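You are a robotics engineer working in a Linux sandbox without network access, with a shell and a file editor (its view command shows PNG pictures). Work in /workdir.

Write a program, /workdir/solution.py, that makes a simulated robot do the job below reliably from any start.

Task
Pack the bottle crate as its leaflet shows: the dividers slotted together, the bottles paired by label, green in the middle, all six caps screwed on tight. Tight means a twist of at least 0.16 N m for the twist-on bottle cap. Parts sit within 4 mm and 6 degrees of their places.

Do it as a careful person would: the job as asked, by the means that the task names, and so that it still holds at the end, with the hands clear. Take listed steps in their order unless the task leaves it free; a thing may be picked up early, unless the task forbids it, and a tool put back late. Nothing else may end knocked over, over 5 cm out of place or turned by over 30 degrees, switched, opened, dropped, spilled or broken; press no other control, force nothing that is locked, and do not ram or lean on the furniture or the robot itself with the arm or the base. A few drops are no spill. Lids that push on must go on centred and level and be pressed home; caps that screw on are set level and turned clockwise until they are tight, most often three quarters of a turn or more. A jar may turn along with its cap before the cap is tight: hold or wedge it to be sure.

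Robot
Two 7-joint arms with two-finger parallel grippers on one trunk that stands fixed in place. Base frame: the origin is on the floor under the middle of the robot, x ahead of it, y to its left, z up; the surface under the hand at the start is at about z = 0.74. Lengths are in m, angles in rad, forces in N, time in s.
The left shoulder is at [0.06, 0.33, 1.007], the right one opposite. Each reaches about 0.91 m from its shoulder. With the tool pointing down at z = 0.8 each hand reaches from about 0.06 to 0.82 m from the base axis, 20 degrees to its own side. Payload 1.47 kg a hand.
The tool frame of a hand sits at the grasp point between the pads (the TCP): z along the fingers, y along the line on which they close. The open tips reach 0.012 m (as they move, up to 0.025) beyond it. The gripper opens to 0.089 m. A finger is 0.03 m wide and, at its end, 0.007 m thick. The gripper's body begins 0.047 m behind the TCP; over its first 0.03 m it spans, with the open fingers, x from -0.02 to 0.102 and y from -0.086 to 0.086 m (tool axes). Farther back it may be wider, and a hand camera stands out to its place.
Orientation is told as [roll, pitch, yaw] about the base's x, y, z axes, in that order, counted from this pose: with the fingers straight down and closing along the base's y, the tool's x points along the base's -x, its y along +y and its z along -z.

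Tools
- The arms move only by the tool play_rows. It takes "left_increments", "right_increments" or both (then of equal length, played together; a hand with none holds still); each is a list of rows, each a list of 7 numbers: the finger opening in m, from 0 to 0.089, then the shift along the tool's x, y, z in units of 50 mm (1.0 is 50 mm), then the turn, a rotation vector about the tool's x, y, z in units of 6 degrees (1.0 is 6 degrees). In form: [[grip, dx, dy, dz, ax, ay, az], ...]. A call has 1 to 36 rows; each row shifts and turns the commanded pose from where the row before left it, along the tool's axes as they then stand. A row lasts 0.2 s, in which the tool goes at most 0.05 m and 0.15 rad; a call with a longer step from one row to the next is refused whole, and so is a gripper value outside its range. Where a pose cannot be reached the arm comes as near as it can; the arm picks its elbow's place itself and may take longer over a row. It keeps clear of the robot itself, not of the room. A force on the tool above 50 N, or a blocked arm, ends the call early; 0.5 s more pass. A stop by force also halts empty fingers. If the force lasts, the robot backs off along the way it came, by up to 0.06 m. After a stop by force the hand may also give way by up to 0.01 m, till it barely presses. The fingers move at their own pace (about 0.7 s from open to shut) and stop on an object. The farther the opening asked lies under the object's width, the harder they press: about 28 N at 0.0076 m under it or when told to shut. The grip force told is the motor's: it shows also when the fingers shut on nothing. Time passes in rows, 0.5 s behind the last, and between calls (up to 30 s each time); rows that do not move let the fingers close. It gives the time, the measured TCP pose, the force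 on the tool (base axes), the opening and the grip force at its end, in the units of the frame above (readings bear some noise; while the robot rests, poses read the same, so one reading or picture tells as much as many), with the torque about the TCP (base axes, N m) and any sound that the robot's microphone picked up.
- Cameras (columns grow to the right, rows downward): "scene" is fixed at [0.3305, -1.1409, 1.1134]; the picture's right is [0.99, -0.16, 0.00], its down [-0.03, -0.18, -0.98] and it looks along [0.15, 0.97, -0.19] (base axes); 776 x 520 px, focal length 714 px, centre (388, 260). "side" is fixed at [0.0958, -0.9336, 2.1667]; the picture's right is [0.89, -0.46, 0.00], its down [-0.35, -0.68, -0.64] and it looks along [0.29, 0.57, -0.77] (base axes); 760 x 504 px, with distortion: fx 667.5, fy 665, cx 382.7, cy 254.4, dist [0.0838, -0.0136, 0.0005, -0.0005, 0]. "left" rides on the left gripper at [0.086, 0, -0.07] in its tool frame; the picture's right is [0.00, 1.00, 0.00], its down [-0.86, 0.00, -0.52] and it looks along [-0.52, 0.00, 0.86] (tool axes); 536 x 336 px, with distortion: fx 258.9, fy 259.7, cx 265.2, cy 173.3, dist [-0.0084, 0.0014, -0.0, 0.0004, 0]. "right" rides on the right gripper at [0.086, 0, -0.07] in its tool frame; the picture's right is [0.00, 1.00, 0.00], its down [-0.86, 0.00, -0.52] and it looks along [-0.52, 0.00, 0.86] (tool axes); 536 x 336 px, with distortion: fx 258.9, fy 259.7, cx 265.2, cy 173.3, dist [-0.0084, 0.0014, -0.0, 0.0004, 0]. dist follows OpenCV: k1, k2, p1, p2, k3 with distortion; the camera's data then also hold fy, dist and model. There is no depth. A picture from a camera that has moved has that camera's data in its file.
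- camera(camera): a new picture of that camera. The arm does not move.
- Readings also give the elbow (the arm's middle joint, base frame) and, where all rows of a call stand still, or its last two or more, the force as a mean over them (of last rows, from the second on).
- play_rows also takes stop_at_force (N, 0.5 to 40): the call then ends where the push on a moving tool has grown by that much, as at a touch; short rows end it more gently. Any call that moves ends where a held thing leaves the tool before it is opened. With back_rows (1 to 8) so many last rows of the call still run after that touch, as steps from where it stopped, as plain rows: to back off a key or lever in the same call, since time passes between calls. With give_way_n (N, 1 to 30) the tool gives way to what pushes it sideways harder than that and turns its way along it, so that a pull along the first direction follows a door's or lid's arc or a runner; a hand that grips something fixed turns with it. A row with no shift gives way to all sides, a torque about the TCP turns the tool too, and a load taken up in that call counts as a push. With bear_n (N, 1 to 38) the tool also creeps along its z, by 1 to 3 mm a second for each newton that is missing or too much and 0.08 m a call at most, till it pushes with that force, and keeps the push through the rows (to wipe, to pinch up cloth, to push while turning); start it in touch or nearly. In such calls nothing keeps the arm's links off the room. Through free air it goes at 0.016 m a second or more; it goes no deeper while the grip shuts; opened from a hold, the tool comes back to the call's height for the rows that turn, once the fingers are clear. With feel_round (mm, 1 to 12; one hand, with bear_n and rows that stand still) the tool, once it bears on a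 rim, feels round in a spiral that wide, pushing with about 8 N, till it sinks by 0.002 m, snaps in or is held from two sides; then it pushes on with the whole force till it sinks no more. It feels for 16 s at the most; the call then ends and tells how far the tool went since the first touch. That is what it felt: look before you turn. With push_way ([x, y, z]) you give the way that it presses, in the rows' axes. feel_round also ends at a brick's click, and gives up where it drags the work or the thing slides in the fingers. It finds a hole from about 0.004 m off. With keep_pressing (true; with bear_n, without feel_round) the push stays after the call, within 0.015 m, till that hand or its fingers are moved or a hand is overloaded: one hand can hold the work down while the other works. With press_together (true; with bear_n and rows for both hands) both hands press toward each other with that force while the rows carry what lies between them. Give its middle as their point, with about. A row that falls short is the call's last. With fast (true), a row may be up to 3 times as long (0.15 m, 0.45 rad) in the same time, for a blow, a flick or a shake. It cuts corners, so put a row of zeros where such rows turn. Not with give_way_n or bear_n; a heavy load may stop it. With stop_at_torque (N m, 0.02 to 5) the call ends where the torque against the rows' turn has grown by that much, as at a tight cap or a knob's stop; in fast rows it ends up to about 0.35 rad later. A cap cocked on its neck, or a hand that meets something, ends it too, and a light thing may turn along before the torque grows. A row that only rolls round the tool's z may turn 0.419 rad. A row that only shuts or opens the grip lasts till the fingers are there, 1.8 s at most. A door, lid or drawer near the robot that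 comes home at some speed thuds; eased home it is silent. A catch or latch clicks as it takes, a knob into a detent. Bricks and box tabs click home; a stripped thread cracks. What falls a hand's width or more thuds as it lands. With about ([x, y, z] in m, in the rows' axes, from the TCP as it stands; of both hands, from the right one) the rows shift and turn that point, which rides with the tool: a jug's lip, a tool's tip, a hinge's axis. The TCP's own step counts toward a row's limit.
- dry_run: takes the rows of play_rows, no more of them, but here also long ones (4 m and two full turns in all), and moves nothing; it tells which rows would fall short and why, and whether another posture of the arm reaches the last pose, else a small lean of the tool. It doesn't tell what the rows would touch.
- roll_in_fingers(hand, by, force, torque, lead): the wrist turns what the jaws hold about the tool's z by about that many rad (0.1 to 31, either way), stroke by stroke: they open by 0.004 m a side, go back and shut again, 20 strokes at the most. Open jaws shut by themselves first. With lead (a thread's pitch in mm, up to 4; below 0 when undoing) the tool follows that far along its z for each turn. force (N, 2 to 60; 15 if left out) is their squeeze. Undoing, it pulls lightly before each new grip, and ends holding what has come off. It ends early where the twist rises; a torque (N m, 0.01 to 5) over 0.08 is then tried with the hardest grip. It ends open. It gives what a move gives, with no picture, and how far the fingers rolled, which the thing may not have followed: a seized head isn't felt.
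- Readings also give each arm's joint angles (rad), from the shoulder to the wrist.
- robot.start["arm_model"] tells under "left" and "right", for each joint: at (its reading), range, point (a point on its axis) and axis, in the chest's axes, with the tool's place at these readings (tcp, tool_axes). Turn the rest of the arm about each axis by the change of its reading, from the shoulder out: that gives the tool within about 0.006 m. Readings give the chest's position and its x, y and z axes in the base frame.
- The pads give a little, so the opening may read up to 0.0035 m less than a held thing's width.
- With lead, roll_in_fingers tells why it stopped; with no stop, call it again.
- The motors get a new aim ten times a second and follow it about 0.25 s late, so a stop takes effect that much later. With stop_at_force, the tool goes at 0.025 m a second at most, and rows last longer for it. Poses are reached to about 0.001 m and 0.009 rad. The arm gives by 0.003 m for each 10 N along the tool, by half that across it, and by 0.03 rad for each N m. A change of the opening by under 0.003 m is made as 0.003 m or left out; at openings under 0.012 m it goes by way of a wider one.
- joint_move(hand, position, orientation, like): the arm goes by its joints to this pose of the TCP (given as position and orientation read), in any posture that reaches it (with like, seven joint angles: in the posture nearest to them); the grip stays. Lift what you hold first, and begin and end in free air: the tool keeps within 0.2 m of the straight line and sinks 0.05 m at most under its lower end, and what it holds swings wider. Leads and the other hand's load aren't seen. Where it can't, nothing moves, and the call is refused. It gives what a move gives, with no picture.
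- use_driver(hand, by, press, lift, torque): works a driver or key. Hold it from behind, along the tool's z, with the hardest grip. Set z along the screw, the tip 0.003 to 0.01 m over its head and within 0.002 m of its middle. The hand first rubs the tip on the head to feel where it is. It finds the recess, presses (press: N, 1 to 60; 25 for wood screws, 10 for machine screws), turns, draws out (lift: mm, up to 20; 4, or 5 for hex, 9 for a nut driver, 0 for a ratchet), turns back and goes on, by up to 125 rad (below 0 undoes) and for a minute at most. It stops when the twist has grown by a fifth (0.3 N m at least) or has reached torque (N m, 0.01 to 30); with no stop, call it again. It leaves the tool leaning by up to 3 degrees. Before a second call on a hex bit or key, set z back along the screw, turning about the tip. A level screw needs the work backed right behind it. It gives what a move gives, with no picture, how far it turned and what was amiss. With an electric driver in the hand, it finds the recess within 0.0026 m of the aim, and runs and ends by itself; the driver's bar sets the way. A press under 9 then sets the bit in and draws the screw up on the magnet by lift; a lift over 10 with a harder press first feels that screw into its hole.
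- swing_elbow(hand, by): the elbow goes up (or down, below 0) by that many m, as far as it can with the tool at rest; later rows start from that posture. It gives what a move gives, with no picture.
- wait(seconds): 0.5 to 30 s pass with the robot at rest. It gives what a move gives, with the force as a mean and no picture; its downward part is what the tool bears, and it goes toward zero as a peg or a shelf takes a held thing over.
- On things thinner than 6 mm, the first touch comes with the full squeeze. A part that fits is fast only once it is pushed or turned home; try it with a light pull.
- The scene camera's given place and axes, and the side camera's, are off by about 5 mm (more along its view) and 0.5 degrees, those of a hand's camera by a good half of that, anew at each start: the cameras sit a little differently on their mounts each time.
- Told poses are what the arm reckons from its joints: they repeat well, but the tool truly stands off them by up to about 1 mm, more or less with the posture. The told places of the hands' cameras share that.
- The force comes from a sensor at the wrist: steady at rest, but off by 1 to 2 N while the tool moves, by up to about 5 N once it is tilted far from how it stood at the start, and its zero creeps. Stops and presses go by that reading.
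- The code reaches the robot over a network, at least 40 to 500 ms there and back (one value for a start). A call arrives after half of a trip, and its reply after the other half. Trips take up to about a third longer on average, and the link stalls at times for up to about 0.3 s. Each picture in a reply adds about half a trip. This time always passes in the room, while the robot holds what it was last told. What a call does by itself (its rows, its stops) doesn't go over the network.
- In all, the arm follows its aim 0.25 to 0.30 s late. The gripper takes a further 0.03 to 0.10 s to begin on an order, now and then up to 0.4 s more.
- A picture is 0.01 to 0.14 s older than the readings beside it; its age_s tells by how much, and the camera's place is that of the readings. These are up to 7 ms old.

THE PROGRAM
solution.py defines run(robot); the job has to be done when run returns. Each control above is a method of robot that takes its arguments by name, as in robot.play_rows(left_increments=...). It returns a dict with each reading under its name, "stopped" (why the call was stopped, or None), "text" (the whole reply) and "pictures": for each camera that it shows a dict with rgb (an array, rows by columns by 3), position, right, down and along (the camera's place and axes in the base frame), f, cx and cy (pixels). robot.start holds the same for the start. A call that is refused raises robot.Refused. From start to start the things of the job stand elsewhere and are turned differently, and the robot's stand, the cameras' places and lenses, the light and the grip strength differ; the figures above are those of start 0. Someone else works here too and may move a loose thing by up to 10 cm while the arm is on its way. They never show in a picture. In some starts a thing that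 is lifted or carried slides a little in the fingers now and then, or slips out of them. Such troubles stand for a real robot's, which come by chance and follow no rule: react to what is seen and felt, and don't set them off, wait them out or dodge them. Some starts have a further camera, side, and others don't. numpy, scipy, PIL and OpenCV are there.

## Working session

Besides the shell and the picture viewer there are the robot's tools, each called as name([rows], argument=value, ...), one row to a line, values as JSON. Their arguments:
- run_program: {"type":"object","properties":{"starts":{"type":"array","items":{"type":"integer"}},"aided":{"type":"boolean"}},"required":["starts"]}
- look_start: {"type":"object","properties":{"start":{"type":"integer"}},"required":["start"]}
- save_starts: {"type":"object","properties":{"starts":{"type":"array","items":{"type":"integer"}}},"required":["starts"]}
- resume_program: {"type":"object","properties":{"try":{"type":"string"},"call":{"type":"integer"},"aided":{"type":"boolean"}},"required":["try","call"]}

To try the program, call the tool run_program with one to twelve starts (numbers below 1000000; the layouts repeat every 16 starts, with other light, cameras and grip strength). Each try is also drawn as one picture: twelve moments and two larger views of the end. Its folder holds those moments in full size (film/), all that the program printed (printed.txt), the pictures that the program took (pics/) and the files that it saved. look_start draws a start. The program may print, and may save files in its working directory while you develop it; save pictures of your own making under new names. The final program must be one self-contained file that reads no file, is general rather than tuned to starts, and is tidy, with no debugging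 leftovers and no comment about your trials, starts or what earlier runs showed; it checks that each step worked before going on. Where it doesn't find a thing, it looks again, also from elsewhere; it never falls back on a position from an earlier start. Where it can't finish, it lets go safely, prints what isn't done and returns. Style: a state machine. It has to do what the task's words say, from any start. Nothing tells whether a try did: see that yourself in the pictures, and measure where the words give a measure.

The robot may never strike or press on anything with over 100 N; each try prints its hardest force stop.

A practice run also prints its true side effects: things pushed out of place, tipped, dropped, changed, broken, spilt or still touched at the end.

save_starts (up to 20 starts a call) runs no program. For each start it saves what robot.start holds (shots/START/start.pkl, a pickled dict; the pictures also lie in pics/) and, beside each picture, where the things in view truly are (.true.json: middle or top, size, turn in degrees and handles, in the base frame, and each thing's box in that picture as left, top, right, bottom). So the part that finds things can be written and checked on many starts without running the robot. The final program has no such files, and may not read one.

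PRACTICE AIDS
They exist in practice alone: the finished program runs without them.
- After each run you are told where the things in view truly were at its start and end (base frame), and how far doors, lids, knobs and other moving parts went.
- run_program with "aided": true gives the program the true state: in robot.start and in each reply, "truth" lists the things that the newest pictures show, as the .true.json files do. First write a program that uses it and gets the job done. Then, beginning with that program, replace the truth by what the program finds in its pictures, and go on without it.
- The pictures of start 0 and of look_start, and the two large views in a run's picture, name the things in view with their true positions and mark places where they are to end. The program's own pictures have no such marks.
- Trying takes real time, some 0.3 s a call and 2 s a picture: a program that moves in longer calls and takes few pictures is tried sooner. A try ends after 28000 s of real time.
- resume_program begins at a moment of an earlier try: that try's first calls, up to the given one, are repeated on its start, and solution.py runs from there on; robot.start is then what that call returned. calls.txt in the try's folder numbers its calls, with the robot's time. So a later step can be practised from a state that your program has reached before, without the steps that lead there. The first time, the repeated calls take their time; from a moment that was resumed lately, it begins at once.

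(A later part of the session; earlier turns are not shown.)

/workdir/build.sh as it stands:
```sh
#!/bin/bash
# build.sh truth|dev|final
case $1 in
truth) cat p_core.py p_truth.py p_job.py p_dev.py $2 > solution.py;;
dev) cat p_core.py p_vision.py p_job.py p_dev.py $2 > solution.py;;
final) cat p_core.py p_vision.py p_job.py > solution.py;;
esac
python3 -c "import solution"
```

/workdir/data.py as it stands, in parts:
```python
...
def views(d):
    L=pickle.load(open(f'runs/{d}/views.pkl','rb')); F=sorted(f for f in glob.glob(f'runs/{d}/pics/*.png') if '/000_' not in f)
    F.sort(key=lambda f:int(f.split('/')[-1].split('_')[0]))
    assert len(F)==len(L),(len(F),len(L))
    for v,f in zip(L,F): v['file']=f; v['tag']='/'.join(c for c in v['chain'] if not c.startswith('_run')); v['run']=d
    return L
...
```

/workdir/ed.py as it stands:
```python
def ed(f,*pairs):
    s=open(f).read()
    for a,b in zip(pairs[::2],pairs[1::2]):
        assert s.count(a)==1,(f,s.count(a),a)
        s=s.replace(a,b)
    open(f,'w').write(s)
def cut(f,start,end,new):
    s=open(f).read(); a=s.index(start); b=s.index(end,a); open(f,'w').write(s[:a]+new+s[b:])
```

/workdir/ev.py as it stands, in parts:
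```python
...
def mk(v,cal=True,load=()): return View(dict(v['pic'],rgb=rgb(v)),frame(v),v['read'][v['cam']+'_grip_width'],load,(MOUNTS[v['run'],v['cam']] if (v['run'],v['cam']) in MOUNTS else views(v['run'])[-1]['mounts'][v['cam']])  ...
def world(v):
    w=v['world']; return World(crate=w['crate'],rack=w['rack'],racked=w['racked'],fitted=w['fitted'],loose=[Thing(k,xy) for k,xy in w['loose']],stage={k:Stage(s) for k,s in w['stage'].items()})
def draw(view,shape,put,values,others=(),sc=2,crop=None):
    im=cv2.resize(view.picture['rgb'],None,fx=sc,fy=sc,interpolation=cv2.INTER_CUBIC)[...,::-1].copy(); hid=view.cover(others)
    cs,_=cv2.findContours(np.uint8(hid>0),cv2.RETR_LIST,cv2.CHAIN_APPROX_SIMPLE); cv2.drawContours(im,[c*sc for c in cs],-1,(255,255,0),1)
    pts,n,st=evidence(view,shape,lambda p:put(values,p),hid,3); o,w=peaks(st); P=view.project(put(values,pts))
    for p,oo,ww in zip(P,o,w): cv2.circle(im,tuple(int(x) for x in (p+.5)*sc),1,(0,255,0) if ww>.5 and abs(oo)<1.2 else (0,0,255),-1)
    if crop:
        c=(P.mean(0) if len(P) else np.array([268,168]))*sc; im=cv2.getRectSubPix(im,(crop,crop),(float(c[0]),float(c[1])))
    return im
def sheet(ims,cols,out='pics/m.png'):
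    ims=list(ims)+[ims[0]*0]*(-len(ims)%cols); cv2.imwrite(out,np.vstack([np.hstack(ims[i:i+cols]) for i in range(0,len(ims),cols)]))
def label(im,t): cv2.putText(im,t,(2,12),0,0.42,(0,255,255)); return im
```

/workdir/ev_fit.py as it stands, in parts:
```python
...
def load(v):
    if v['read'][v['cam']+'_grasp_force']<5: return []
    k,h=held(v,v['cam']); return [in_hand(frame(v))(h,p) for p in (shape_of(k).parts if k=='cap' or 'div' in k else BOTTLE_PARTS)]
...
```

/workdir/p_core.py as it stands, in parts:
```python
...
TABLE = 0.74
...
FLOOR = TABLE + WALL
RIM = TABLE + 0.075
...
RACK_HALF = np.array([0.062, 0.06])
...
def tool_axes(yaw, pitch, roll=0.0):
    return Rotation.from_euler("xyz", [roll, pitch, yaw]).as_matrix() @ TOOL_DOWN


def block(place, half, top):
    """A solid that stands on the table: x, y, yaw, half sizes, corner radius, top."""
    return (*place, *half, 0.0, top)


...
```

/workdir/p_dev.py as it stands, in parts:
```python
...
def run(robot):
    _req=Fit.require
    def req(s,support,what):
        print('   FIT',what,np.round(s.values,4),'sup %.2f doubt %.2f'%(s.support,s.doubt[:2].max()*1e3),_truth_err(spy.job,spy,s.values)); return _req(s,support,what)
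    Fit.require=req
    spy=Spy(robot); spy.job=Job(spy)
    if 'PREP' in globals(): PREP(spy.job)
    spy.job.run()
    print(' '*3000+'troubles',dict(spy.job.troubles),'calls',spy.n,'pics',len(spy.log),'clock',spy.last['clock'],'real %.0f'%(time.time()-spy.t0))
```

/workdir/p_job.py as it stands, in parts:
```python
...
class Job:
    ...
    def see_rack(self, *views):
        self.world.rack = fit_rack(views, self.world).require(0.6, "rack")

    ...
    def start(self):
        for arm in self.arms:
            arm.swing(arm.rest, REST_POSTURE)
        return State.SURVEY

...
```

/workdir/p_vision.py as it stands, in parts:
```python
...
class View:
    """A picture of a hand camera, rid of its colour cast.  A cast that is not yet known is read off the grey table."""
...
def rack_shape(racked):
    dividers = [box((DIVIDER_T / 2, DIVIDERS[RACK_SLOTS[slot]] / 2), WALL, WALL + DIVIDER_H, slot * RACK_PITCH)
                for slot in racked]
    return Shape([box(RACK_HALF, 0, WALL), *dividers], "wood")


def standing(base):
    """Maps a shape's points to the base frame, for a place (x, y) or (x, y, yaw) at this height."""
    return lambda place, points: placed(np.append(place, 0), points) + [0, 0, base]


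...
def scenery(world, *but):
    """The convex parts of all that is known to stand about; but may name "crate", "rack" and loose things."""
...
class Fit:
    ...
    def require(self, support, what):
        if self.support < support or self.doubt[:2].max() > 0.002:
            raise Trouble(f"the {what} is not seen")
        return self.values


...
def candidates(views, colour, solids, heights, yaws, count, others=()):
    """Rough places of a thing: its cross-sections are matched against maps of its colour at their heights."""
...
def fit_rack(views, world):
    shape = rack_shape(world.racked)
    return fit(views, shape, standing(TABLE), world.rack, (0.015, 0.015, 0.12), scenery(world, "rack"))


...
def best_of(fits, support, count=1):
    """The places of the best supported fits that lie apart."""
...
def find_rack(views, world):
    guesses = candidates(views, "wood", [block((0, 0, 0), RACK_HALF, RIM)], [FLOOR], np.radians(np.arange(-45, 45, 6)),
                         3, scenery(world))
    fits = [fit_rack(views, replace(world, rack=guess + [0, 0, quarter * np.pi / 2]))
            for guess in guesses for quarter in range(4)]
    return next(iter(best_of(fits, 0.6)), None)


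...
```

```bash
cd /workdir && cat > ev_r.py <<'E'
from ev import *
for run in ('019_start414','021_start686'):
    V=views(run)[:6]; X=[mk(v) for v in V]; w=world([v for v in views(run) if v['world']['crate'] is not None][0]); print(run,w.rack*[1e3,1e3,57.3],fit_rack(X,w).support)
    w.loose=[]; w.rack=None
    for g in candidates(X,"wood",[block((0,0,0),RACK_HALF,RIM)],[FLOOR],np.radians(np.arange(-45,45,6)),3,scenery(w)):
        F=[fit_rack(X,replace(w,rack=g+[0,0,q*np.pi/2])) for q in range(4)]; F2=[fit_rack(X,replace(w,rack=f.values)) for f in F]
        print('  ',g*[1e3,1e3,57.3],np.array([f.support for f in F]),np.array([f.support for f in F2]))
E
python3 ev_r.py; cat > camq.py <<'E'
from ev import *
import glob
rows=[]
for d in glob.glob('shots/*/start.pkl'):
    s=pickle.load(open(d,'rb'))
    for c in('left','right'):
        p=s['pictures'][c]; r,pi,y=s[c+'_orientation']; X=View(p,(np.array(s[c+'_position']),tool_axes(y,pi,r)),.088,(),np.zeros(6),None)
        g=np.float32(p['rgb']).mean(2); lap=cv2.Laplacian(g,-1); noise=np.median(np.abs(lap)); a,b=(np.hypot(*np.gradient(cv2.GaussianBlur(g,(0,0),k))) for k in(.7,2.5))
        rows.append((d.split('/')[1]+c[0],np.log(X.cast[2]/X.cast[0]),np.log(X.cast[1]),np.median(g),np.mean(np.abs(lap)[np.abs(lap)<4*noise+1])/np.median(g)*100,np.percentile(a,99.5)/np.percentile(b,99.5)))
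for i,n in enumerate(('B/R','G','level','noise','sharp'),1):
    R=sorted(rows,key=lambda r:r[i]); print(n,' '.join(f'{r[0]}:{r[i]:.2f}' for r in R[:4]+[R[len(R)//2]]+R[-4:]))
E
python3 camq.py
```

```text
019_start414 [ 681.92 -229.35   27.77] 0.597667638483965
   [ 684. -228.   27.] [0.59 0.29 0.48 0.34] [0.59 0.29 0.48 0.34]
   [ 696. -256.   27.] [0.44 0.2  0.24 0.19] [0.6  0.29 0.26 0.19]
   [ 672. -200.   27.] [0.3  0.18 0.26 0.17] [0.6  0.19 0.26 0.28]
021_start686 [ 682.56 -227.99   28.03] 0.6550724637681159
   [ 684. -228.   27.] [0.64 0.29 0.53 0.3 ] [0.65 0.28 0.52 0.31]
   [ 696. -256.   27.] [0.29 0.09 0.31 0.14] [0.28 0.07 0.32 0.13]
   [ 672. -200.   27.] [0.25 0.14 0.29 0.14] [0.24 0.28 0.29 0.14]
B/R 5r:-0.54 1012r:-0.26 1000r:-0.15 1014l:-0.14 1005r:-0.02 10l:0.11 7r:0.11 9r:0.11 1r:0.13
G 1010l:-0.02 11l:-0.02 1015r:-0.02 0r:-0.02 1004r:0.00 1007l:0.01 1019l:0.02 1013r:0.02 1000r:0.02
level 2r:76.67 1019r:79.33 1l:82.33 1015r:82.67 1004r:99.67 1009r:129.67 1018l:131.00 2l:131.33 1001l:135.33
noise 1001l:1.44 1018l:1.64 1008l:1.75 1001r:1.83 9l:3.42 1002r:5.65 7l:6.12 3r:6.79 2r:7.90
sharp 15l:1.76 6r:1.83 1011r:1.86 7r:1.88 2r:2.18 12l:2.64 13l:2.65 1013l:2.67 0l:2.69
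```

```bash
cd /workdir && cat > ev_r.py <<'E'
from ev import *
run='019_start414'; V=views(run)[:6]; X=[mk(v) for v in V]; w=world([v for v in views(run) if v['world']['crate'] is not None][0])
sheet([label(draw(x,rack_shape(w.racked),standing(TABLE),w.rack,scenery(w,'rack'),crop=380),'%.2f'%fit_rack([x],w).support) for x in X[3:6]],3)
E
python3 ev_r.py; grep -h "FIT rack" runs/019_*/printed.txt runs/021_*/printed.txt | sed -E 's/.*sup ([0-9.]*).*/\1/' | sort -n | head -5 | tr '\n' ' '
```

```text
0.74 0.75 0.75 0.75 0.76 
```

View /workdir/pics/m.png

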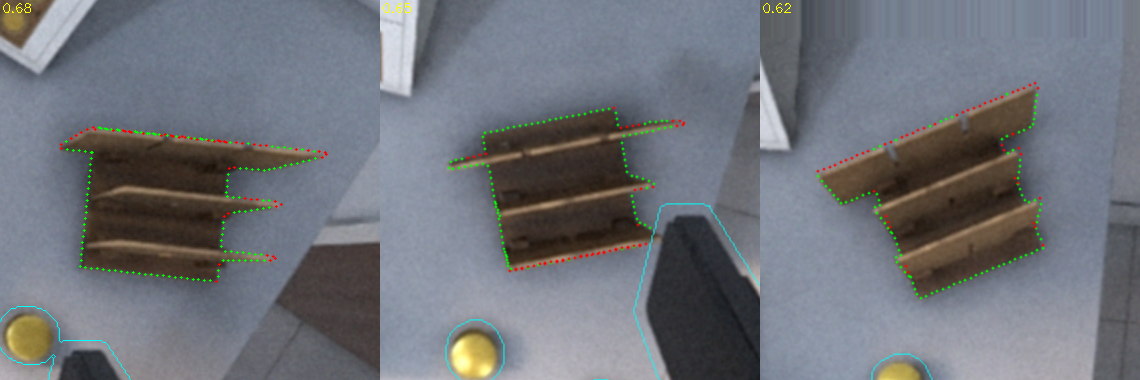

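```bash
cd /workdir && python3 - <<'E'
from ed import *
ed('p_vision.py','best_of(fits, 0.6)','best_of(fits, 0.5)')
ed('p_job.py','.require(0.6, "rack")','.require(0.55, "rack")')
ed('p_dev.py',"' '*3000","' '*2200")
E
./build.sh dev; cp p_*.py bak/
```

```text
(no output)
```

run_program(starts=[5,1012,2,3,1019,1001,15,6,1002,1013,1011,1015], aided=true)

```text
start 5: the program ran to its end; ended at 1087 s after 560 calls; force stops 0; side effects: none; picture: runs/023_start5/film.png
truly, at the start (base frame, m): bottle crate middle [0.569, 0.004, 0.777], turned -96.0 degrees; long divider middle [0.697, -0.24, 0.779], turned -77.0 degrees; short divider middle [0.616, -0.26, 0.779], turned -77.0 degrees; short divider middle [0.657, -0.25, 0.779], turned -77.0 degrees; ripe mango bottle middle [0.674, 0.169, 0.814], turned 69.0 degrees; ripe mango bottle middle [0.502, 0.347, 0.814], turned -26.0 degrees; green mango bottle middle [0.42, 0.247, 0.814], turned 4.0 degrees; green mango bottle middle [0.854, 0.313, 0.814], turned -1.0 degrees; mango milk bottle middle [0.62, 0.285, 0.814], turned 166.0 degrees; mango milk bottle middle [0.43, 0.07, 0.814], turned 43.0 degrees; twist-on bottle cap middle [0.412, -0.144, 0.748], turned 52.0 degrees; twist-on bottle cap middle [0.414, -0.256, 0.748], turned -92.0 degrees; twist-on bottle cap middle [0.427, -0.344, 0.748], turned -77.0 degrees; twist-on bottle cap middle [0.527, -0.167, 0.748], turned -62.0 degrees; twist-on bottle cap middle [0.47, -0.246, 0.748], turned 93.0 degrees; twist-on bottle cap middle [0.527, -0.371, 0.748], turned -109.0 degrees
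truly, at the end (base frame, m): bottle crate middle [0.569, -0.014, 0.777], turned -162.0 degrees; long divider middle [0.569, -0.013, 0.779], turned 18.0 degrees; short divider middle [0.539, -0.023, 0.779], turned 108.0 degrees; short divider middle [0.598, -0.004, 0.779], turned 108.0 degrees; ripe mango bottle middle [0.62, 0.037, 0.822], turned 3.0 degrees; ripe mango bottle middle [0.639, -0.023, 0.822], turned -61.0 degrees; green mango bottle middle [0.578, -0.043, 0.822], turned 1.0 degrees; green mango bottle middle [0.561, 0.016, 0.822], turned -19.0 degrees; mango milk bottle middle [0.5, -0.004, 0.822], turned 94.0 degrees; mango milk bottle middle [0.517, -0.062, 0.822], turned 50.0 degrees; twist-on bottle cap middle [0.578, -0.043, 0.891], turned 21.0 degrees; twist-on bottle cap middle [0.561, 0.016, 0.891], turned 139.0 degrees; twist-on bottle cap middle [0.5, -0.004, 0.891], turned -94.0 degrees; twist-on bottle cap middle [0.639, -0.023, 0.891], turned -107.0 degrees; twist-on bottle cap middle [0.62, 0.037, 0.891], turned 0.0 degrees; twist-on bottle cap middle [0.517, -0.062, 0.891], turned -136.0 degrees
 0.0, 1.4, -1.2] 
560 1087 finish/clear_hands/park/swing R [0.5503, -0.4198, 1.0806] [0, 0, -135] F [0.5, 0.2, -0.3] T [-0.04, 0.05, 0.02] w 0.0887 0.0 q [-0.2, 0.1, 0.0, 1.6, -0.0, 1.4, -1.0] 
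The crate is packed and all six caps are tight.
                                                                                                                                                                                                                                                                                                                                                                                                                                                                                                                                                                                                                                                                                                                                                                                                                                                                                                                                                                                                                                                                                                                                                                                                                                                                                                                                                                                                                                                                                                                                                                                                                                                                                                                                                                                                                                                                                                                                                                                                                                                                                                                                                                                                                                                                                        troubles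 {10: 1} calls 560 pics 97 clock 1086.9 real 1138

start 1012: the program ran to its end; ended at 1042 s after 513 calls; force stops 0; side effects: none; picture: runs/023_start1012/film.png
truly, at the start (base frame, m): bottle crate middle [0.537, 0.0, 0.777], turned -96.0 degrees; long divider middle [0.645, -0.298, 0.779], turned -88.0 degrees; short divider middle [0.561, -0.301, 0.779], turned -88.0 degrees; short divider middle [0.603, -0.299, 0.779], turned -88.0 degrees; ripe mango bottle middle [0.627, 0.187, 0.814], turned -64.0 degrees; ripe mango bottle middle [0.432, 0.377, 0.814], turned 8.0 degrees; green mango bottle middle [0.367, 0.13, 0.814], turned -2.0 degrees; green mango bottle middle [0.741, 0.326, 0.814], turned 8.0 degrees; mango milk bottle middle [0.545, 0.287, 0.814], turned -176.0 degrees; mango milk bottle middle [0.465, 0.164, 0.814], turned -155.0 degrees; twist-on bottle cap middle [0.361, -0.024, 0.748], turned 110.0 degrees; twist-on bottle cap middle [0.376, -0.249, 0.748], turned -18.0 degrees; twist-on bottle cap middle [0.355, -0.361, 0.748], turned -68.0 degrees; twist-on bottle cap middle [0.563, -0.177, 0.748], turned 1.0 degrees; twist-on bottle cap middle [0.487, -0.245, 0.748], turned -21.0 degrees; twist-on bottle cap middle [0.42, -0.365, 0.748], turned -172.0 degrees
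truly, at the end (base frame, m): bottle crate middle [0.54, 0.0, 0.777], turned -180.0 degrees; long divider middle [0.539, 0.0, 0.779], turned -180.0 degrees; short divider middle [0.508, 0.0, 0.779], turned -90.0 degrees; short divider middle [0.571, 0.0, 0.779], turned -90.0 degrees; ripe mango bottle middle [0.603, 0.032, 0.822], turned -139.0 degrees; ripe mango bottle middle [0.604, -0.032, 0.822], turned -38.0 degrees; green mango bottle middle [0.54, -0.033, 0.822], turned 26.0 degrees; green mango bottle middle [0.539, 0.031, 0.822], turned 6.0 degrees; mango milk bottle middle [0.477, 0.032, 0.822], turned 145.0 degrees; mango milk bottle middle [0.476, -0.031, 0.822], turned 165.0 degrees; twist-on bottle cap middle [0.603, 0.032, 0.891], turned -118.0 degrees; twist-on bottle cap middle [0.539, 0.031, 0.891], turned -147.0 degrees; twist-on bottle cap middle [0.477, 0.032, 0.891], turned 163.0 degrees; twist-on bottle cap middle [0.604, -0.032, 0.891], turned -126.0 degrees; twist-on bottle cap middle [0.54, -0.033, 0.891], turned -83.0 degrees; twist-on bottle cap middle [0.476, -0.031, 0.891], turned 126.0 degrees
, 1.6, 0.0, 1.4, -1.2] 
513 1042 finish/clear_hands/park/swing R [0.5501, -0.4202, 1.0803] [0, 0, -135] F [1.1, -0.8, 1.0] T [0.12, 0.16, -0.01] w 0.0888 0.0 q [0.0, 0.1, -0.2, 1.6, 0.0, 1.4, -1.0] 
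The crate is packed and all six caps are tight.
                                                                                                                                                                                                                                                                                                                                                                                                                                                                                                                                                                                                                                                                                                                                                                                                                                                                                                                                                                                                                                                                                                                                                                                                                                                                                                                                                                                                                                                                                                                                                                                                                                                                                                                                                                                                                                                                                                                                                                                                                                                                                                                                                                                                                                                                                        troubles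 {} calls 513 pics 87 clock 1041.9 real 1056

start 2: the program ran to its end; ended at 1049 s after 588 calls; force stops 0; side effects: none; picture: runs/023_start2/film.png
truly, at the start (base frame, m): bottle crate middle [0.696, 0.019, 0.777], turned -102.0 degrees; long divider middle [0.782, -0.215, 0.779], turned -90.0 degrees; short divider middle [0.698, -0.215, 0.779], turned -90.0 degrees; short divider middle [0.74, -0.215, 0.779], turned -90.0 degrees; ripe mango bottle middle [0.772, 0.22, 0.814], turned -172.0 degrees; ripe mango bottle middle [0.558, 0.408, 0.814], turned 172.0 degrees; green mango bottle middle [0.555, 0.326, 0.814], turned -27.0 degrees; green mango bottle middle [0.926, 0.35, 0.814], turned 45.0 degrees; mango milk bottle middle [0.681, 0.332, 0.814], turned 27.0 degrees; mango milk bottle middle [0.535, 0.192, 0.814], turned -106.0 degrees; twist-on bottle cap middle [0.477, -0.075, 0.748], turned -172.0 degrees; twist-on bottle cap middle [0.546, -0.195, 0.748], turned -68.0 degrees; twist-on bottle cap middle [0.511, -0.311, 0.748], turned -106.0 degrees; twist-on bottle cap middle [0.516, 0.06, 0.748], turned -179.0 degrees; twist-on bottle cap middle [0.634, -0.201, 0.748], turned 101.0 degrees; twist-on bottle cap middle [0.591, -0.28, 0.748], turned 45.0 degrees
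truly, at the end (base frame, m): bottle crate middle [0.569, 0.002, 0.777], turned 180.0 degrees; long divider middle [0.569, 0.003, 0.779], turned 180.0 degrees; short divider middle [0.538, 0.003, 0.779], turned -90.0 degrees; short divider middle [0.6, 0.003, 0.779], turned -90.0 degrees; ripe mango bottle middle [0.631, 0.035, 0.822], turned 111.0 degrees; ripe mango bottle middle [0.632, -0.03, 0.822], turned 126.0 degrees; green mango bottle middle [0.568, -0.029, 0.822], turned -31.0 degrees; green mango bottle middle [0.569, 0.034, 0.822], turned 9.0 degrees; mango milk bottle middle [0.505, 0.032, 0.822], turned 23.0 degrees; mango milk bottle middle [0.505, -0.029, 0.822], turned -136.0 degrees; twist-on bottle cap middle [0.631, 0.035, 0.891], turned 171.0 degrees; twist-on bottle cap middle [0.568, -0.029, 0.891], turned -114.0 degrees; twist-on bottle cap middle [0.505, -0.029, 0.891], turned -134.0 degrees; twist-on bottle cap middle [0.632, -0.03, 0.891], turned -11.0 degrees; twist-on bottle cap middle [0.505, 0.032, 0.891], turned -27.0 degrees; twist-on bottle cap middle [0.569, 0.034, 0.891], turned -69.0 degrees
, 0.0, 1.4, -1.2] 
588 1049 finish/clear_hands/park/swing R [0.5497, -0.4198, 1.08] [0, 0, -135] F [-0.8, -0.3, -0.2] T [0.04, -0.13, 0.0] w 0.0887 0.2 q [-0.0, 0.1, -0.2, 1.6, 0.0, 1.4, -1.0] 
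The crate is packed and all six caps are tight.
                                                                                                                                                                                                                                                                                                                                                                                                                                                                                                                                                                                                                                                                                                                                                                                                                                                                                                                                                                                                                                                                                                                                                                                                                                                                                                                                                                                                                                                                                                                                                                                                                                                                                                                                                                                                                                                                                                                                                                                                                                                                                                                                                                                                                                                                                        troubles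 {6: 1} calls 588 pics 100 clock 1048.9 real 1072

start 3: the program ran to its end; ended at 1171 s after 568 calls; force stops 0; side effects: none; picture: runs/023_start3/film.png
truly, at the start (base frame, m): bottle crate middle [0.644, 0.041, 0.777], turned -90.0 degrees; long divider middle [0.76, -0.207, 0.779], turned -89.0 degrees; short divider middle [0.676, -0.208, 0.779], turned -89.0 degrees; short divider middle [0.718, -0.207, 0.779], turned -89.0 degrees; ripe mango bottle middle [0.744, 0.216, 0.814], turned 110.0 degrees; ripe mango bottle middle [0.473, 0.275, 0.814], turned 150.0 degrees; green mango bottle middle [0.566, 0.324, 0.814], turned -46.0 degrees; green mango bottle middle [0.751, 0.406, 0.814], turned -44.0 degrees; mango milk bottle middle [0.635, 0.211, 0.814], turned 38.0 degrees; mango milk bottle middle [0.451, 0.095, 0.814], turned -179.0 degrees; twist-on bottle cap middle [0.479, -0.151, 0.748], turned -145.0 degrees; twist-on bottle cap middle [0.454, -0.233, 0.748], turned 71.0 degrees; twist-on bottle cap middle [0.453, -0.303, 0.748], turned -53.0 degrees; twist-on bottle cap middle [0.601, -0.121, 0.748], turned -142.0 degrees; twist-on bottle cap middle [0.6, -0.189, 0.748], turned -86.0 degrees; twist-on bottle cap middle [0.592, -0.266, 0.748], turned 106.0 degrees
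truly, at the end (base frame, m): bottle crate middle [0.564, 0.015, 0.777], turned 0.0 degrees; long divider middle [0.564, 0.015, 0.779], turned -180.0 degrees; short divider middle [0.533, 0.015, 0.779], turned -90.0 degrees; short divider middle [0.595, 0.016, 0.779], turned -90.0 degrees; ripe mango bottle middle [0.627, 0.047, 0.822], turned 53.0 degrees; ripe mango bottle middle [0.626, -0.015, 0.822], turned 105.0 degrees; green mango bottle middle [0.564, -0.016, 0.822], turned -51.0 degrees; green mango bottle middle [0.564, 0.046, 0.822], turned -67.0 degrees; mango milk bottle middle [0.501, 0.046, 0.822], turned 47.0 degrees; mango milk bottle middle [0.501, -0.016, 0.822], turned 153.0 degrees; twist-on bottle cap middle [0.627, 0.047, 0.891], turned -163.0 degrees; twist-on bottle cap middle [0.564, 0.046, 0.891], turned 52.0 degrees; twist-on bottle cap middle [0.501, 0.046, 0.891], turned -73.0 degrees; twist-on bottle cap middle [0.626, -0.015, 0.891], turned -167.0 degrees; twist-on bottle cap middle [0.564, -0.016, 0.891], turned -167.0 degrees; twist-on bottle cap middle [0.501, -0.016, 0.891], turned -19.0 degrees
, -0.0, 1.4, -1.2] 
568 1171 finish/clear_hands/park/swing R [0.5501, -0.4184, 1.0794] [0, 0, -135] F [1.0, 0.1, -1.7] T [0.0, 0.15, -0.01] w 0.0888 0.0 q [-0.2, 0.1, 0.1, 1.6, -0.0, 1.4, -1.0] 
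The crate is packed and all six caps are tight.
                                                                                                                                                                                                                                                                                                                                                                                                                                                                                                                                                                                                                                                                                                                                                                                                                                                                                                                                                                                                                                                                                                                                                                                                                                                                                                                                                                                                                                                                                                                                                                                                                                                                                                                                                                                                                                                                                                                                                                                                                                                                                                                                                                                                                                                                                        troubles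 {0: 1} calls 568 pics 94 clock 1171.2 real 1176

start 1019: the program ran to its end; ended at 1217 s after 558 calls; force stops 0; side effects: none; picture: runs/023_start1019/film.png
truly, at the start (base frame, m): bottle crate middle [0.636, 0.135, 0.777], turned 2.0 degrees; long divider middle [0.737, -0.146, 0.779], turned -98.0 degrees; short divider middle [0.653, -0.134, 0.779], turned -98.0 degrees; short divider middle [0.695, -0.14, 0.779], turned -98.0 degrees; ripe mango bottle middle [0.676, 0.271, 0.814], turned 175.0 degrees; ripe mango bottle middle [0.544, 0.497, 0.814], turned -46.0 degrees; green mango bottle middle [0.581, 0.411, 0.814], turned -9.0 degrees; green mango bottle middle [0.739, 0.49, 0.814], turned 175.0 degrees; mango milk bottle middle [0.688, 0.389, 0.814], turned 163.0 degrees; mango milk bottle middle [0.584, 0.267, 0.814], turned 93.0 degrees; twist-on bottle cap middle [0.471, 0.057, 0.748], turned -41.0 degrees; twist-on bottle cap middle [0.476, -0.131, 0.748], turned 154.0 degrees; twist-on bottle cap middle [0.451, -0.202, 0.748], turned -133.0 degrees; twist-on bottle cap middle [0.619, -0.028, 0.748], turned 164.0 degrees; twist-on bottle cap middle [0.551, 0.006, 0.748], turned -44.0 degrees; twist-on bottle cap middle [0.576, -0.204, 0.748], turned 26.0 degrees
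truly, at the end (base frame, m): bottle crate middle [0.538, 0.049, 0.777], turned 0.0 degrees; long divider middle [0.538, 0.048, 0.779], turned 180.0 degrees; short divider middle [0.507, 0.049, 0.779], turned -90.0 degrees; short divider middle [0.569, 0.049, 0.779], turned -90.0 degrees; ripe mango bottle middle [0.601, 0.078, 0.822], turned 85.0 degrees; ripe mango bottle middle [0.6, 0.018, 0.822], turned -78.0 degrees; green mango bottle middle [0.538, 0.017, 0.822], turned -17.0 degrees; green mango bottle middle [0.537, 0.078, 0.822], turned 147.0 degrees; mango milk bottle middle [0.476, 0.08, 0.822], turned 154.0 degrees; mango milk bottle middle [0.474, 0.017, 0.822], turned 58.0 degrees; twist-on bottle cap middle [0.601, 0.078, 0.891], turned -92.0 degrees; twist-on bottle cap middle [0.538, 0.017, 0.891], turned 147.0 degrees; twist-on bottle cap middle [0.476, 0.08, 0.891], turned -151.0 degrees; twist-on bottle cap middle [0.6, 0.018, 0.891], turned 176.0 degrees; twist-on bottle cap middle [0.537, 0.078, 0.891], turned -73.0 degrees; twist-on bottle cap middle [0.474, 0.017, 0.891], turned -38.0 degrees
4, 1.6, -0.0, 1.4, -1.3] 
558 1217 finish/clear_hands/park/swing R [0.55, -0.4195, 1.0803] [0, 0, -135] F [0.3, -0.1, -0.5] T [0.0, 0.04, 0.01] w 0.0885 0.1 q [-0.2, 0.1, 0.0, 1.6, -0.0, 1.4, -1.0] 
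The crate is packed and all six caps are tight.
                                                                                                                                                                                                                                                                                                                                                                                                                                                                                                                                                                                                                                                                                                                                                                                                                                                                                                                                                                                                                                                                                                                                                                                                                                                                                                                                                                                                                                                                                                                                                                                                                                                                                                                                                                                                                                                                                                                                                                                                                                                                                                                                                                                                                                                                                        troubles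 {} calls 558 pics 91 clock 1216.6 real 1196

start 1001: the program ran to its end; ended at 1031 s after 548 calls; force stops 0; side effects: none; picture: runs/023_start1001/film.png
truly, at the start (base frame, m): bottle crate middle [0.604, 0.13, 0.777], turned 53.0 degrees; long divider middle [0.714, -0.149, 0.779], turned -107.0 degrees; short divider middle [0.633, -0.125, 0.779], turned -107.0 degrees; short divider middle [0.673, -0.137, 0.779], turned -107.0 degrees; ripe mango bottle middle [0.685, 0.301, 0.814], turned 173.0 degrees; ripe mango bottle middle [0.588, 0.463, 0.814], turned -70.0 degrees; green mango bottle middle [0.48, 0.398, 0.814], turned -2.0 degrees; green mango bottle middle [0.72, 0.498, 0.814], turned 134.0 degrees; mango milk bottle middle [0.774, 0.416, 0.814], turned 87.0 degrees; mango milk bottle middle [0.596, 0.316, 0.814], turned -17.0 degrees; twist-on bottle cap middle [0.401, 0.154, 0.748], turned -14.0 degrees; twist-on bottle cap middle [0.402, -0.122, 0.748], turned -76.0 degrees; twist-on bottle cap middle [0.442, -0.206, 0.748], turned -83.0 degrees; twist-on bottle cap middle [0.55, -0.075, 0.748], turned -91.0 degrees; twist-on bottle cap middle [0.4, -0.043, 0.748], turned -179.0 degrees; twist-on bottle cap middle [0.485, -0.072, 0.748], turned -124.0 degrees
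truly, at the end (base frame, m): bottle crate middle [0.501, 0.089, 0.777], turned 0.0 degrees; long divider middle [0.501, 0.089, 0.779], turned 180.0 degrees; short divider middle [0.469, 0.089, 0.779], turned -90.0 degrees; short divider middle [0.532, 0.089, 0.779], turned -90.0 degrees; ripe mango bottle middle [0.563, 0.119, 0.822], turned 102.0 degrees; ripe mango bottle middle [0.562, 0.059, 0.822], turned -123.0 degrees; green mango bottle middle [0.501, 0.059, 0.822], turned -31.0 degrees; green mango bottle middle [0.502, 0.121, 0.822], turned 102.0 degrees; mango milk bottle middle [0.439, 0.121, 0.822], turned 62.0 degrees; mango milk bottle middle [0.437, 0.059, 0.822], turned -58.0 degrees; twist-on bottle cap middle [0.437, 0.059, 0.891], turned -136.0 degrees; twist-on bottle cap middle [0.502, 0.121, 0.891], turned -103.0 degrees; twist-on bottle cap middle [0.439, 0.121, 0.891], turned -102.0 degrees; twist-on bottle cap middle [0.501, 0.059, 0.891], turned -113.0 degrees; twist-on bottle cap middle [0.563, 0.119, 0.891], turned 173.0 degrees; twist-on bottle cap middle [0.562, 0.059, 0.891], turned 147.0 degrees
1.6, -0.0, 1.4, -1.3] 
548 1031 finish/clear_hands/park/swing R [0.5502, -0.4197, 1.0798] [0, 0, -135] F [0.2, -0.2, 0.1] T [0.03, 0.03, -0.02] w 0.0883 0.0 q [-0.2, 0.1, 0.0, 1.6, -0.0, 1.4, -1.0] 
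The crate is packed and all six caps are tight.
                                                                                                                                                                                                                                                                                                                                                                                                                                                                                                                                                                                                                                                                                                                                                                                                                                                                                                                                                                                                                                                                                                                                                                                                                                                                                                                                                                                                                                                                                                                                                                                                                                                                                                                                                                                                                                                                                                                                                                                                                                                                                                                                                                                                                                                                                        troubles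 {} calls 548 pics 87 clock 1030.7 real 1078

start 15: the program ran to its end; ended at 920 s after 561 calls; force stops 0; side effects: none; picture: runs/023_start15/film.png
truly, at the start (base frame, m): bottle crate middle [0.625, 0.095, 0.777], turned -90.0 degrees; long divider middle [0.748, -0.178, 0.779], turned -90.0 degrees; short divider middle [0.664, -0.179, 0.779], turned -90.0 degrees; short divider middle [0.706, -0.178, 0.779], turned -90.0 degrees; ripe mango bottle middle [0.738, 0.276, 0.814], turned -45.0 degrees; ripe mango bottle middle [0.542, 0.457, 0.814], turned -75.0 degrees; green mango bottle middle [0.496, 0.354, 0.814], turned -174.0 degrees; green mango bottle middle [0.892, 0.452, 0.814], turned 1.0 degrees; mango milk bottle middle [0.635, 0.424, 0.814], turned -171.0 degrees; mango milk bottle middle [0.536, 0.254, 0.814], turned -53.0 degrees; twist-on bottle cap middle [0.47, 0.049, 0.748], turned -160.0 degrees; twist-on bottle cap middle [0.503, -0.127, 0.748], turned -91.0 degrees; twist-on bottle cap middle [0.449, -0.218, 0.748], turned 165.0 degrees; twist-on bottle cap middle [0.511, -0.026, 0.748], turned 68.0 degrees; twist-on bottle cap middle [0.605, -0.097, 0.748], turned 0.0 degrees; twist-on bottle cap middle [0.579, -0.162, 0.748], turned -79.0 degrees
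truly, at the end (base frame, m): bottle crate middle [0.543, 0.047, 0.777], turned 0.0 degrees; long divider middle [0.543, 0.046, 0.779], turned 179.0 degrees; short divider middle [0.511, 0.047, 0.779], turned -90.0 degrees; short divider middle [0.574, 0.046, 0.779], turned -90.0 degrees; ripe mango bottle middle [0.606, 0.077, 0.822], turned -139.0 degrees; ripe mango bottle middle [0.605, 0.015, 0.822], turned -106.0 degrees; green mango bottle middle [0.543, 0.014, 0.822], turned 178.0 degrees; green mango bottle middle [0.543, 0.078, 0.822], turned -31.0 degrees; mango milk bottle middle [0.48, 0.079, 0.822], turned 160.0 degrees; mango milk bottle middle [0.479, 0.017, 0.822], turned -103.0 degrees; twist-on bottle cap middle [0.605, 0.015, 0.891], turned 161.0 degrees; twist-on bottle cap middle [0.543, 0.014, 0.891], turned -116.0 degrees; twist-on bottle cap middle [0.48, 0.079, 0.891], turned 142.0 degrees; twist-on bottle cap middle [0.479, 0.017, 0.891], turned 61.0 degrees; twist-on bottle cap middle [0.606, 0.077, 0.891], turned -21.0 degrees; twist-on bottle cap middle [0.543, 0.078, 0.891], turned -166.0 degrees
.5, 1.6, 0.0, 1.4, -1.3] 
561 920 finish/clear_hands/park/swing R [0.5502, -0.4197, 1.0798] [0, 0, -135] F [-0.3, 0.2, -0.2] T [0.01, -0.01, 0.0] w 0.0887 0.1 q [-0.2, 0.1, 0.0, 1.6, -0.0, 1.4, -1.0] 
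The crate is packed and all six caps are tight.
                                                                                                                                                                                                                                                                                                                                                                                                                                                                                                                                                                                                                                                                                                                                                                                                                                                                                                                                                                                                                                                                                                                                                                                                                                                                                                                                                                                                                                                                                                                                                                                                                                                                                                                                                                                                                                                                                                                                                                                                                                                                                                                                                                                                                                                                                        troubles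 {} calls 561 pics 93 clock 919.9 real 956

start 6: the program ran to its end; ended at 1273 s after 666 calls; force stops 0; side effects: none; picture: runs/023_start6/film.png
truly, at the start (base frame, m): bottle crate middle [0.607, 0.037, 0.777], turned -75.0 degrees; long divider middle [0.693, -0.258, 0.779], turned -91.0 degrees; short divider middle [0.609, -0.256, 0.779], turned -91.0 degrees; short divider middle [0.651, -0.257, 0.779], turned -91.0 degrees; ripe mango bottle middle [0.631, 0.221, 0.814], turned -158.0 degrees; ripe mango bottle middle [0.557, 0.409, 0.814], turned -25.0 degrees; green mango bottle middle [0.435, 0.313, 0.814], turned -25.0 degrees; green mango bottle middle [0.757, 0.338, 0.814], turned -23.0 degrees; mango milk bottle middle [0.586, 0.316, 0.814], turned -47.0 degrees; mango milk bottle middle [0.501, 0.223, 0.814], turned 133.0 degrees; twist-on bottle cap middle [0.414, 0.084, 0.748], turned -149.0 degrees; twist-on bottle cap middle [0.412, -0.163, 0.748], turned 48.0 degrees; twist-on bottle cap middle [0.438, -0.295, 0.748], turned -108.0 degrees; twist-on bottle cap middle [0.63, -0.125, 0.748], turned -118.0 degrees; twist-on bottle cap middle [0.549, -0.12, 0.748], turned -88.0 degrees; twist-on bottle cap middle [0.516, -0.195, 0.748], turned -9.0 degrees
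truly, at the end (base frame, m): bottle crate middle [0.561, 0.016, 0.777], turned 0.0 degrees; long divider middle [0.561, 0.015, 0.779], turned 180.0 degrees; short divider middle [0.53, 0.016, 0.779], turned -90.0 degrees; short divider middle [0.592, 0.016, 0.779], turned -90.0 degrees; ripe mango bottle middle [0.625, 0.048, 0.822], turned 128.0 degrees; ripe mango bottle middle [0.624, -0.015, 0.822], turned -68.0 degrees; green mango bottle middle [0.561, -0.015, 0.822], turned -25.0 degrees; green mango bottle middle [0.561, 0.048, 0.822], turned -27.0 degrees; mango milk bottle middle [0.498, 0.047, 0.822], turned -81.0 degrees; mango milk bottle middle [0.498, -0.014, 0.822], turned 103.0 degrees; twist-on bottle cap middle [0.498, 0.047, 0.891], turned -89.0 degrees; twist-on bottle cap middle [0.561, 0.048, 0.891], turned 40.0 degrees; twist-on bottle cap middle [0.498, -0.014, 0.891], turned 123.0 degrees; twist-on bottle cap middle [0.625, 0.048, 0.891], turned -155.0 degrees; twist-on bottle cap middle [0.624, -0.015, 0.891], turned -123.0 degrees; twist-on bottle cap middle [0.561, -0.015, 0.891], turned -35.0 degrees
 1272 finish/clear_hands/park/swing R [0.5506, -0.4194, 1.0801] [0, 0, -135] F [1.4, 0.8, -0.2] T [-0.12, 0.23, -0.01] w 0.0887 0.0 q [-0.0, 0.1, -0.2, 1.6, 0.0, 1.4, -1.0] 
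The crate is packed and all six caps are tight.
                                                                                                                                                                                                                                                                                                                                                                                                                                                                                                                                                                                                                                                                                                                                                                                                                                                                                                                                                                                                                                                                                                                                                                                                                                                                                                                                                                                                                                                                                                                                                                                                                                                                                                                                                                                                                                                                                                                                                                                                                                                                                                                                                                                                                                                                                        troubles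 {0: 1, 5: 1, 13: 2, 14: 1} calls 666 pics 121 clock 1272.4 real 1284

start 1002: the program ran to its end; ended at 1184 s after 616 calls; force stops 0; side effects: none; picture: runs/023_start1002/film.png
truly, at the start (base frame, m): bottle crate middle [0.636, 0.145, 0.777], turned -87.0 degrees; long divider middle [0.717, -0.119, 0.779], turned -78.0 degrees; short divider middle [0.635, -0.136, 0.779], turned -78.0 degrees; short divider middle [0.676, -0.128, 0.779], turned -78.0 degrees; ripe mango bottle middle [0.749, 0.302, 0.814], turned -109.0 degrees; ripe mango bottle middle [0.512, 0.494, 0.814], turned 84.0 degrees; green mango bottle middle [0.659, 0.417, 0.814], turned -25.0 degrees; green mango bottle middle [0.825, 0.541, 0.814], turned -171.0 degrees; mango milk bottle middle [0.798, 0.401, 0.814], turned -178.0 degrees; mango milk bottle middle [0.588, 0.304, 0.814], turned 38.0 degrees; twist-on bottle cap middle [0.511, 0.036, 0.748], turned -128.0 degrees; twist-on bottle cap middle [0.46, -0.094, 0.748], turned -116.0 degrees; twist-on bottle cap middle [0.454, -0.182, 0.748], turned 137.0 degrees; twist-on bottle cap middle [0.553, -0.028, 0.748], turned -93.0 degrees; twist-on bottle cap middle [0.552, -0.1, 0.748], turned -126.0 degrees; twist-on bottle cap middle [0.532, -0.188, 0.748], turned 164.0 degrees
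truly, at the end (base frame, m): bottle crate middle [0.536, 0.046, 0.777], turned 1.0 degrees; long divider middle [0.536, 0.047, 0.779], turned -179.0 degrees; short divider middle [0.505, 0.047, 0.779], turned -90.0 degrees; short divider middle [0.567, 0.046, 0.779], turned -89.0 degrees; ripe mango bottle middle [0.6, 0.077, 0.822], turned -170.0 degrees; ripe mango bottle middle [0.602, 0.015, 0.822], turned 40.0 degrees; green mango bottle middle [0.536, 0.015, 0.822], turned -37.0 degrees; green mango bottle middle [0.536, 0.079, 0.822], turned 111.0 degrees; mango milk bottle middle [0.473, 0.077, 0.822], turned 156.0 degrees; mango milk bottle middle [0.474, 0.013, 0.822], turned 30.0 degrees; twist-on bottle cap middle [0.536, 0.015, 0.891], turned 179.0 degrees; twist-on bottle cap middle [0.6, 0.077, 0.891], turned -146.0 degrees; twist-on bottle cap middle [0.473, 0.077, 0.891], turned 117.0 degrees; twist-on bottle cap middle [0.536, 0.079, 0.891], turned 91.0 degrees; twist-on bottle cap middle [0.602, 0.015, 0.891], turned 111.0 degrees; twist-on bottle cap middle [0.474, 0.013, 0.891], turned 44.0 degrees
0.0, 1.4, -1.3] 
616 1184 finish/clear_hands/park/swing R [0.5499, -0.4197, 1.0799] [0, 0, -135] F [-0.7, 0.6, -0.2] T [-0.09, -0.14, 0.0] w 0.0887 0.0 q [-0.1, 0.1, -0.1, 1.6, 0.0, 1.4, -1.0] 
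The crate is packed and all six caps are tight.
                                                                                                                                                                                                                                                                                                                                                                                                                                                                                                                                                                                                                                                                                                                                                                                                                                                                                                                                                                                                                                                                                                                                                                                                                                                                                                                                                                                                                                                                                                                                                                                                                                                                                                                                                                                                                                                                                                                                                                                                                                                                                                                                                                                                                                                                                        troubles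 {7: 1} calls 616 pics 102 clock 1184.0 real 1217

start 1013: the program ran to its end; ended at 730 s after 389 calls; force stops 0; side effects: none; picture: runs/023_start1013/film.png
truly, at the start (base frame, m): bottle crate middle [0.569, 0.004, 0.777], turned -96.0 degrees; long divider middle [0.697, -0.24, 0.779], turned -77.0 degrees; short divider middle [0.616, -0.26, 0.779], turned -77.0 degrees; short divider middle [0.657, -0.25, 0.779], turned -77.0 degrees; ripe mango bottle middle [0.674, 0.169, 0.814], turned 69.0 degrees; ripe mango bottle middle [0.502, 0.347, 0.814], turned -26.0 degrees; green mango bottle middle [0.42, 0.247, 0.814], turned 4.0 degrees; green mango bottle middle [0.854, 0.313, 0.814], turned -1.0 degrees; mango milk bottle middle [0.62, 0.285, 0.814], turned 166.0 degrees; mango milk bottle middle [0.43, 0.07, 0.814], turned 43.0 degrees; twist-on bottle cap middle [0.412, -0.144, 0.748], turned 52.0 degrees; twist-on bottle cap middle [0.414, -0.256, 0.748], turned -92.0 degrees; twist-on bottle cap middle [0.427, -0.344, 0.748], turned -77.0 degrees; twist-on bottle cap middle [0.527, -0.167, 0.748], turned -62.0 degrees; twist-on bottle cap middle [0.47, -0.246, 0.748], turned 93.0 degrees; twist-on bottle cap middle [0.527, -0.371, 0.748], turned -109.0 degrees
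truly, at the end (base frame, m): bottle crate middle [0.571, -0.014, 0.777], turned -163.0 degrees; long divider middle [0.571, -0.014, 0.779], turned 17.0 degrees; short divider middle [0.619, -0.158, 0.756], turned -57.0 degrees; short divider middle [0.601, -0.004, 0.779], turned 107.0 degrees; ripe mango bottle middle [0.674, 0.169, 0.814], turned 69.0 degrees; ripe mango bottle middle [0.502, 0.347, 0.814], turned -26.0 degrees; green mango bottle middle [0.42, 0.247, 0.814], turned 4.0 degrees; green mango bottle middle [0.854, 0.313, 0.814], turned -1.0 degrees; mango milk bottle middle [0.62, 0.285, 0.814], turned 166.0 degrees; mango milk bottle middle [0.43, 0.07, 0.814], turned 43.0 degrees; twist-on bottle cap middle [0.412, -0.144, 0.748], turned 52.0 degrees; twist-on bottle cap middle [0.414, -0.256, 0.748], turned -92.0 degrees; twist-on bottle cap middle [0.427, -0.344, 0.748], turned -77.0 degrees; twist-on bottle cap middle [0.527, -0.167, 0.748], turned -62.0 degrees; twist-on bottle cap middle [0.47, -0.246, 0.748], turned 93.0 degrees; twist-on bottle cap middle [0.527, -0.371, 0.748], turned -109.0 degrees
ds/park/swing R [0.5498, -0.4199, 1.0796] [0, 0, -135] F [-0.3, 0.5, 0.2] T [-0.07, -0.03, -0.01] w 0.0168 0.1 q [-0.2, 0.1, 0.0, 1.6, 0.0, 1.4, -1.0] 
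Not done: 1 dividers to fit, 6 bottles to place, 6 caps to screw tight, and the last check.
                                                                                                                                                                                                                                                                                                                                                                                                                                                                                                                                                                                                                                                                                                                                                                                                                                                                                                                                                                                                                                                                                                                                                                                                                                                                                                                                                                                                                                                                                                                                                                                                                                                                                                                                                                                                                                                                                                                                                                                                                                                                                                                                                                                                                                                                                        troubles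 {2: 10} calls 389 pics 90 clock 730.0 real 556

start 1011: the program ran to its end; ended at 970 s after 582 calls; force stops 0; side effects: none; picture: runs/023_start1011/film.png
truly, at the start (base frame, m): bottle crate middle [0.644, 0.041, 0.777], turned -90.0 degrees; long divider middle [0.76, -0.207, 0.779], turned -89.0 degrees; short divider middle [0.676, -0.208, 0.779], turned -89.0 degrees; short divider middle [0.718, -0.207, 0.779], turned -89.0 degrees; ripe mango bottle middle [0.744, 0.216, 0.814], turned 110.0 degrees; ripe mango bottle middle [0.473, 0.275, 0.814], turned 150.0 degrees; green mango bottle middle [0.566, 0.324, 0.814], turned -46.0 degrees; green mango bottle middle [0.751, 0.406, 0.814], turned -44.0 degrees; mango milk bottle middle [0.635, 0.211, 0.814], turned 38.0 degrees; mango milk bottle middle [0.451, 0.095, 0.814], turned -179.0 degrees; twist-on bottle cap middle [0.479, -0.151, 0.748], turned -145.0 degrees; twist-on bottle cap middle [0.454, -0.233, 0.748], turned 71.0 degrees; twist-on bottle cap middle [0.453, -0.303, 0.748], turned -53.0 degrees; twist-on bottle cap middle [0.601, -0.121, 0.748], turned -142.0 degrees; twist-on bottle cap middle [0.6, -0.189, 0.748], turned -86.0 degrees; twist-on bottle cap middle [0.592, -0.266, 0.748], turned 106.0 degrees
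truly, at the end (base frame, m): bottle crate middle [0.552, 0.015, 0.777], turned 0.0 degrees; long divider middle [0.552, 0.015, 0.779], turned 180.0 degrees; short divider middle [0.521, 0.014, 0.779], turned -90.0 degrees; short divider middle [0.583, 0.015, 0.779], turned -90.0 degrees; ripe mango bottle middle [0.615, 0.048, 0.822], turned 50.0 degrees; ripe mango bottle middle [0.616, -0.017, 0.822], turned 100.0 degrees; green mango bottle middle [0.553, -0.015, 0.822], turned -56.0 degrees; green mango bottle middle [0.552, 0.045, 0.822], turned -86.0 degrees; mango milk bottle middle [0.489, 0.048, 0.822], turned 47.0 degrees; mango milk bottle middle [0.489, -0.017, 0.822], turned 165.0 degrees; twist-on bottle cap middle [0.615, 0.048, 0.891], turned -167.0 degrees; twist-on bottle cap middle [0.552, 0.045, 0.891], turned 51.0 degrees; twist-on bottle cap middle [0.489, 0.048, 0.891], turned -72.0 degrees; twist-on bottle cap middle [0.616, -0.017, 0.891], turned -179.0 degrees; twist-on bottle cap middle [0.553, -0.015, 0.891], turned -170.0 degrees; twist-on bottle cap middle [0.489, -0.017, 0.891], turned -26.0 degrees
, 0.0, 1.4, -1.2] 
582 970 finish/clear_hands/park/swing R [0.5502, -0.4205, 1.0802] [0, 0, -135] F [-0.3, -0.1, -0.1] T [0.01, -0.05, 0.02] w 0.0887 0.0 q [-0.1, 0.1, -0.1, 1.6, 0.0, 1.4, -1.0] 
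The crate is packed and all six caps are tight.
                                                                                                                                                                                                                                                                                                                                                                                                                                                                                                                                                                                                                                                                                                                                                                                                                                                                                                                                                                                                                                                                                                                                                                                                                                                                                                                                                                                                                                                                                                                                                                                                                                                                                                                                                                                                                                                                                                                                                                                                                                                                                                                                                                                                                                                                                        troubles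 {0: 1} calls 582 pics 96 clock 970.2 real 1043

start 1015: the program ran to its end; ended at 913 s after 552 calls; force stops 0; side effects: none; picture: runs/023_start1015/film.png
truly, at the start (base frame, m): bottle crate middle [0.673, 0.116, 0.777], turned 6.0 degrees; long divider middle [0.746, -0.082, 0.779], turned -88.0 degrees; short divider middle [0.662, -0.085, 0.779], turned -88.0 degrees; short divider middle [0.704, -0.083, 0.779], turned -88.0 degrees; ripe mango bottle middle [0.687, 0.37, 0.814], turned 29.0 degrees; ripe mango bottle middle [0.632, 0.489, 0.814], turned 87.0 degrees; green mango bottle middle [0.552, 0.411, 0.814], turned 81.0 degrees; green mango bottle middle [0.778, 0.51, 0.814], turned -110.0 degrees; mango milk bottle middle [0.847, 0.41, 0.814], turned -83.0 degrees; mango milk bottle middle [0.542, 0.289, 0.814], turned 42.0 degrees; twist-on bottle cap middle [0.456, -0.042, 0.748], turned -117.0 degrees; twist-on bottle cap middle [0.451, -0.123, 0.748], turned -94.0 degrees; twist-on bottle cap middle [0.457, -0.255, 0.748], turned -137.0 degrees; twist-on bottle cap middle [0.461, 0.154, 0.748], turned 109.0 degrees; twist-on bottle cap middle [0.593, -0.091, 0.748], turned 122.0 degrees; twist-on bottle cap middle [0.568, -0.215, 0.748], turned -162.0 degrees
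truly, at the end (base frame, m): bottle crate middle [0.545, 0.028, 0.777], turned 17.0 degrees; long divider middle [0.545, 0.028, 0.779], turned -163.0 degrees; short divider middle [0.515, 0.019, 0.779], turned -73.0 degrees; short divider middle [0.574, 0.038, 0.779], turned -73.0 degrees; ripe mango bottle middle [0.597, 0.078, 0.822], turned -61.0 degrees; ripe mango bottle middle [0.613, 0.015, 0.822], turned 50.0 degrees; green mango bottle middle [0.554, -0.001, 0.822], turned 68.0 degrees; green mango bottle middle [0.536, 0.059, 0.822], turned 165.0 degrees; mango milk bottle middle [0.476, 0.041, 0.822], turned -178.0 degrees; mango milk bottle middle [0.493, -0.019, 0.822], turned 36.0 degrees; twist-on bottle cap middle [0.597, 0.078, 0.891], turned -121.0 degrees; twist-on bottle cap middle [0.554, -0.001, 0.891], turned -114.0 degrees; twist-on bottle cap middle [0.493, -0.019, 0.891], turned -163.0 degrees; twist-on bottle cap middle [0.613, 0.015, 0.891], turned -122.0 degrees; twist-on bottle cap middle [0.476, 0.041, 0.891], turned 106.0 degrees; twist-on bottle cap middle [0.536, 0.059, 0.891], turned 69.0 degrees
0.2, 1.6, -0.0, 1.4, -1.3] 
552 913 finish/clear_hands/park/swing R [0.5504, -0.4197, 1.0808] [0, 0, -135] F [0.8, 0.3, 0.0] T [-0.05, 0.07, 0.0] w 0.0888 0.1 q [-0.4, 0.1, 0.2, 1.6, -0.0, 1.4, -1.0] 
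The crate is packed and all six caps are tight.
                                                                                                                                                                                                                                                                                                                                                                                                                                                                                                                                                                                                                                                                                                                                                                                                                                                                                                                                                                                                                                                                                                                                                                                                                                                                                                                                                                                                                                                                                                                                                                                                                                                                                                                                                                                                                                                                                                                                                                                                                                                                                                                                                                                                                                                                                        troubles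 {} calls 552 pics 88 clock 912.8 real 995
```

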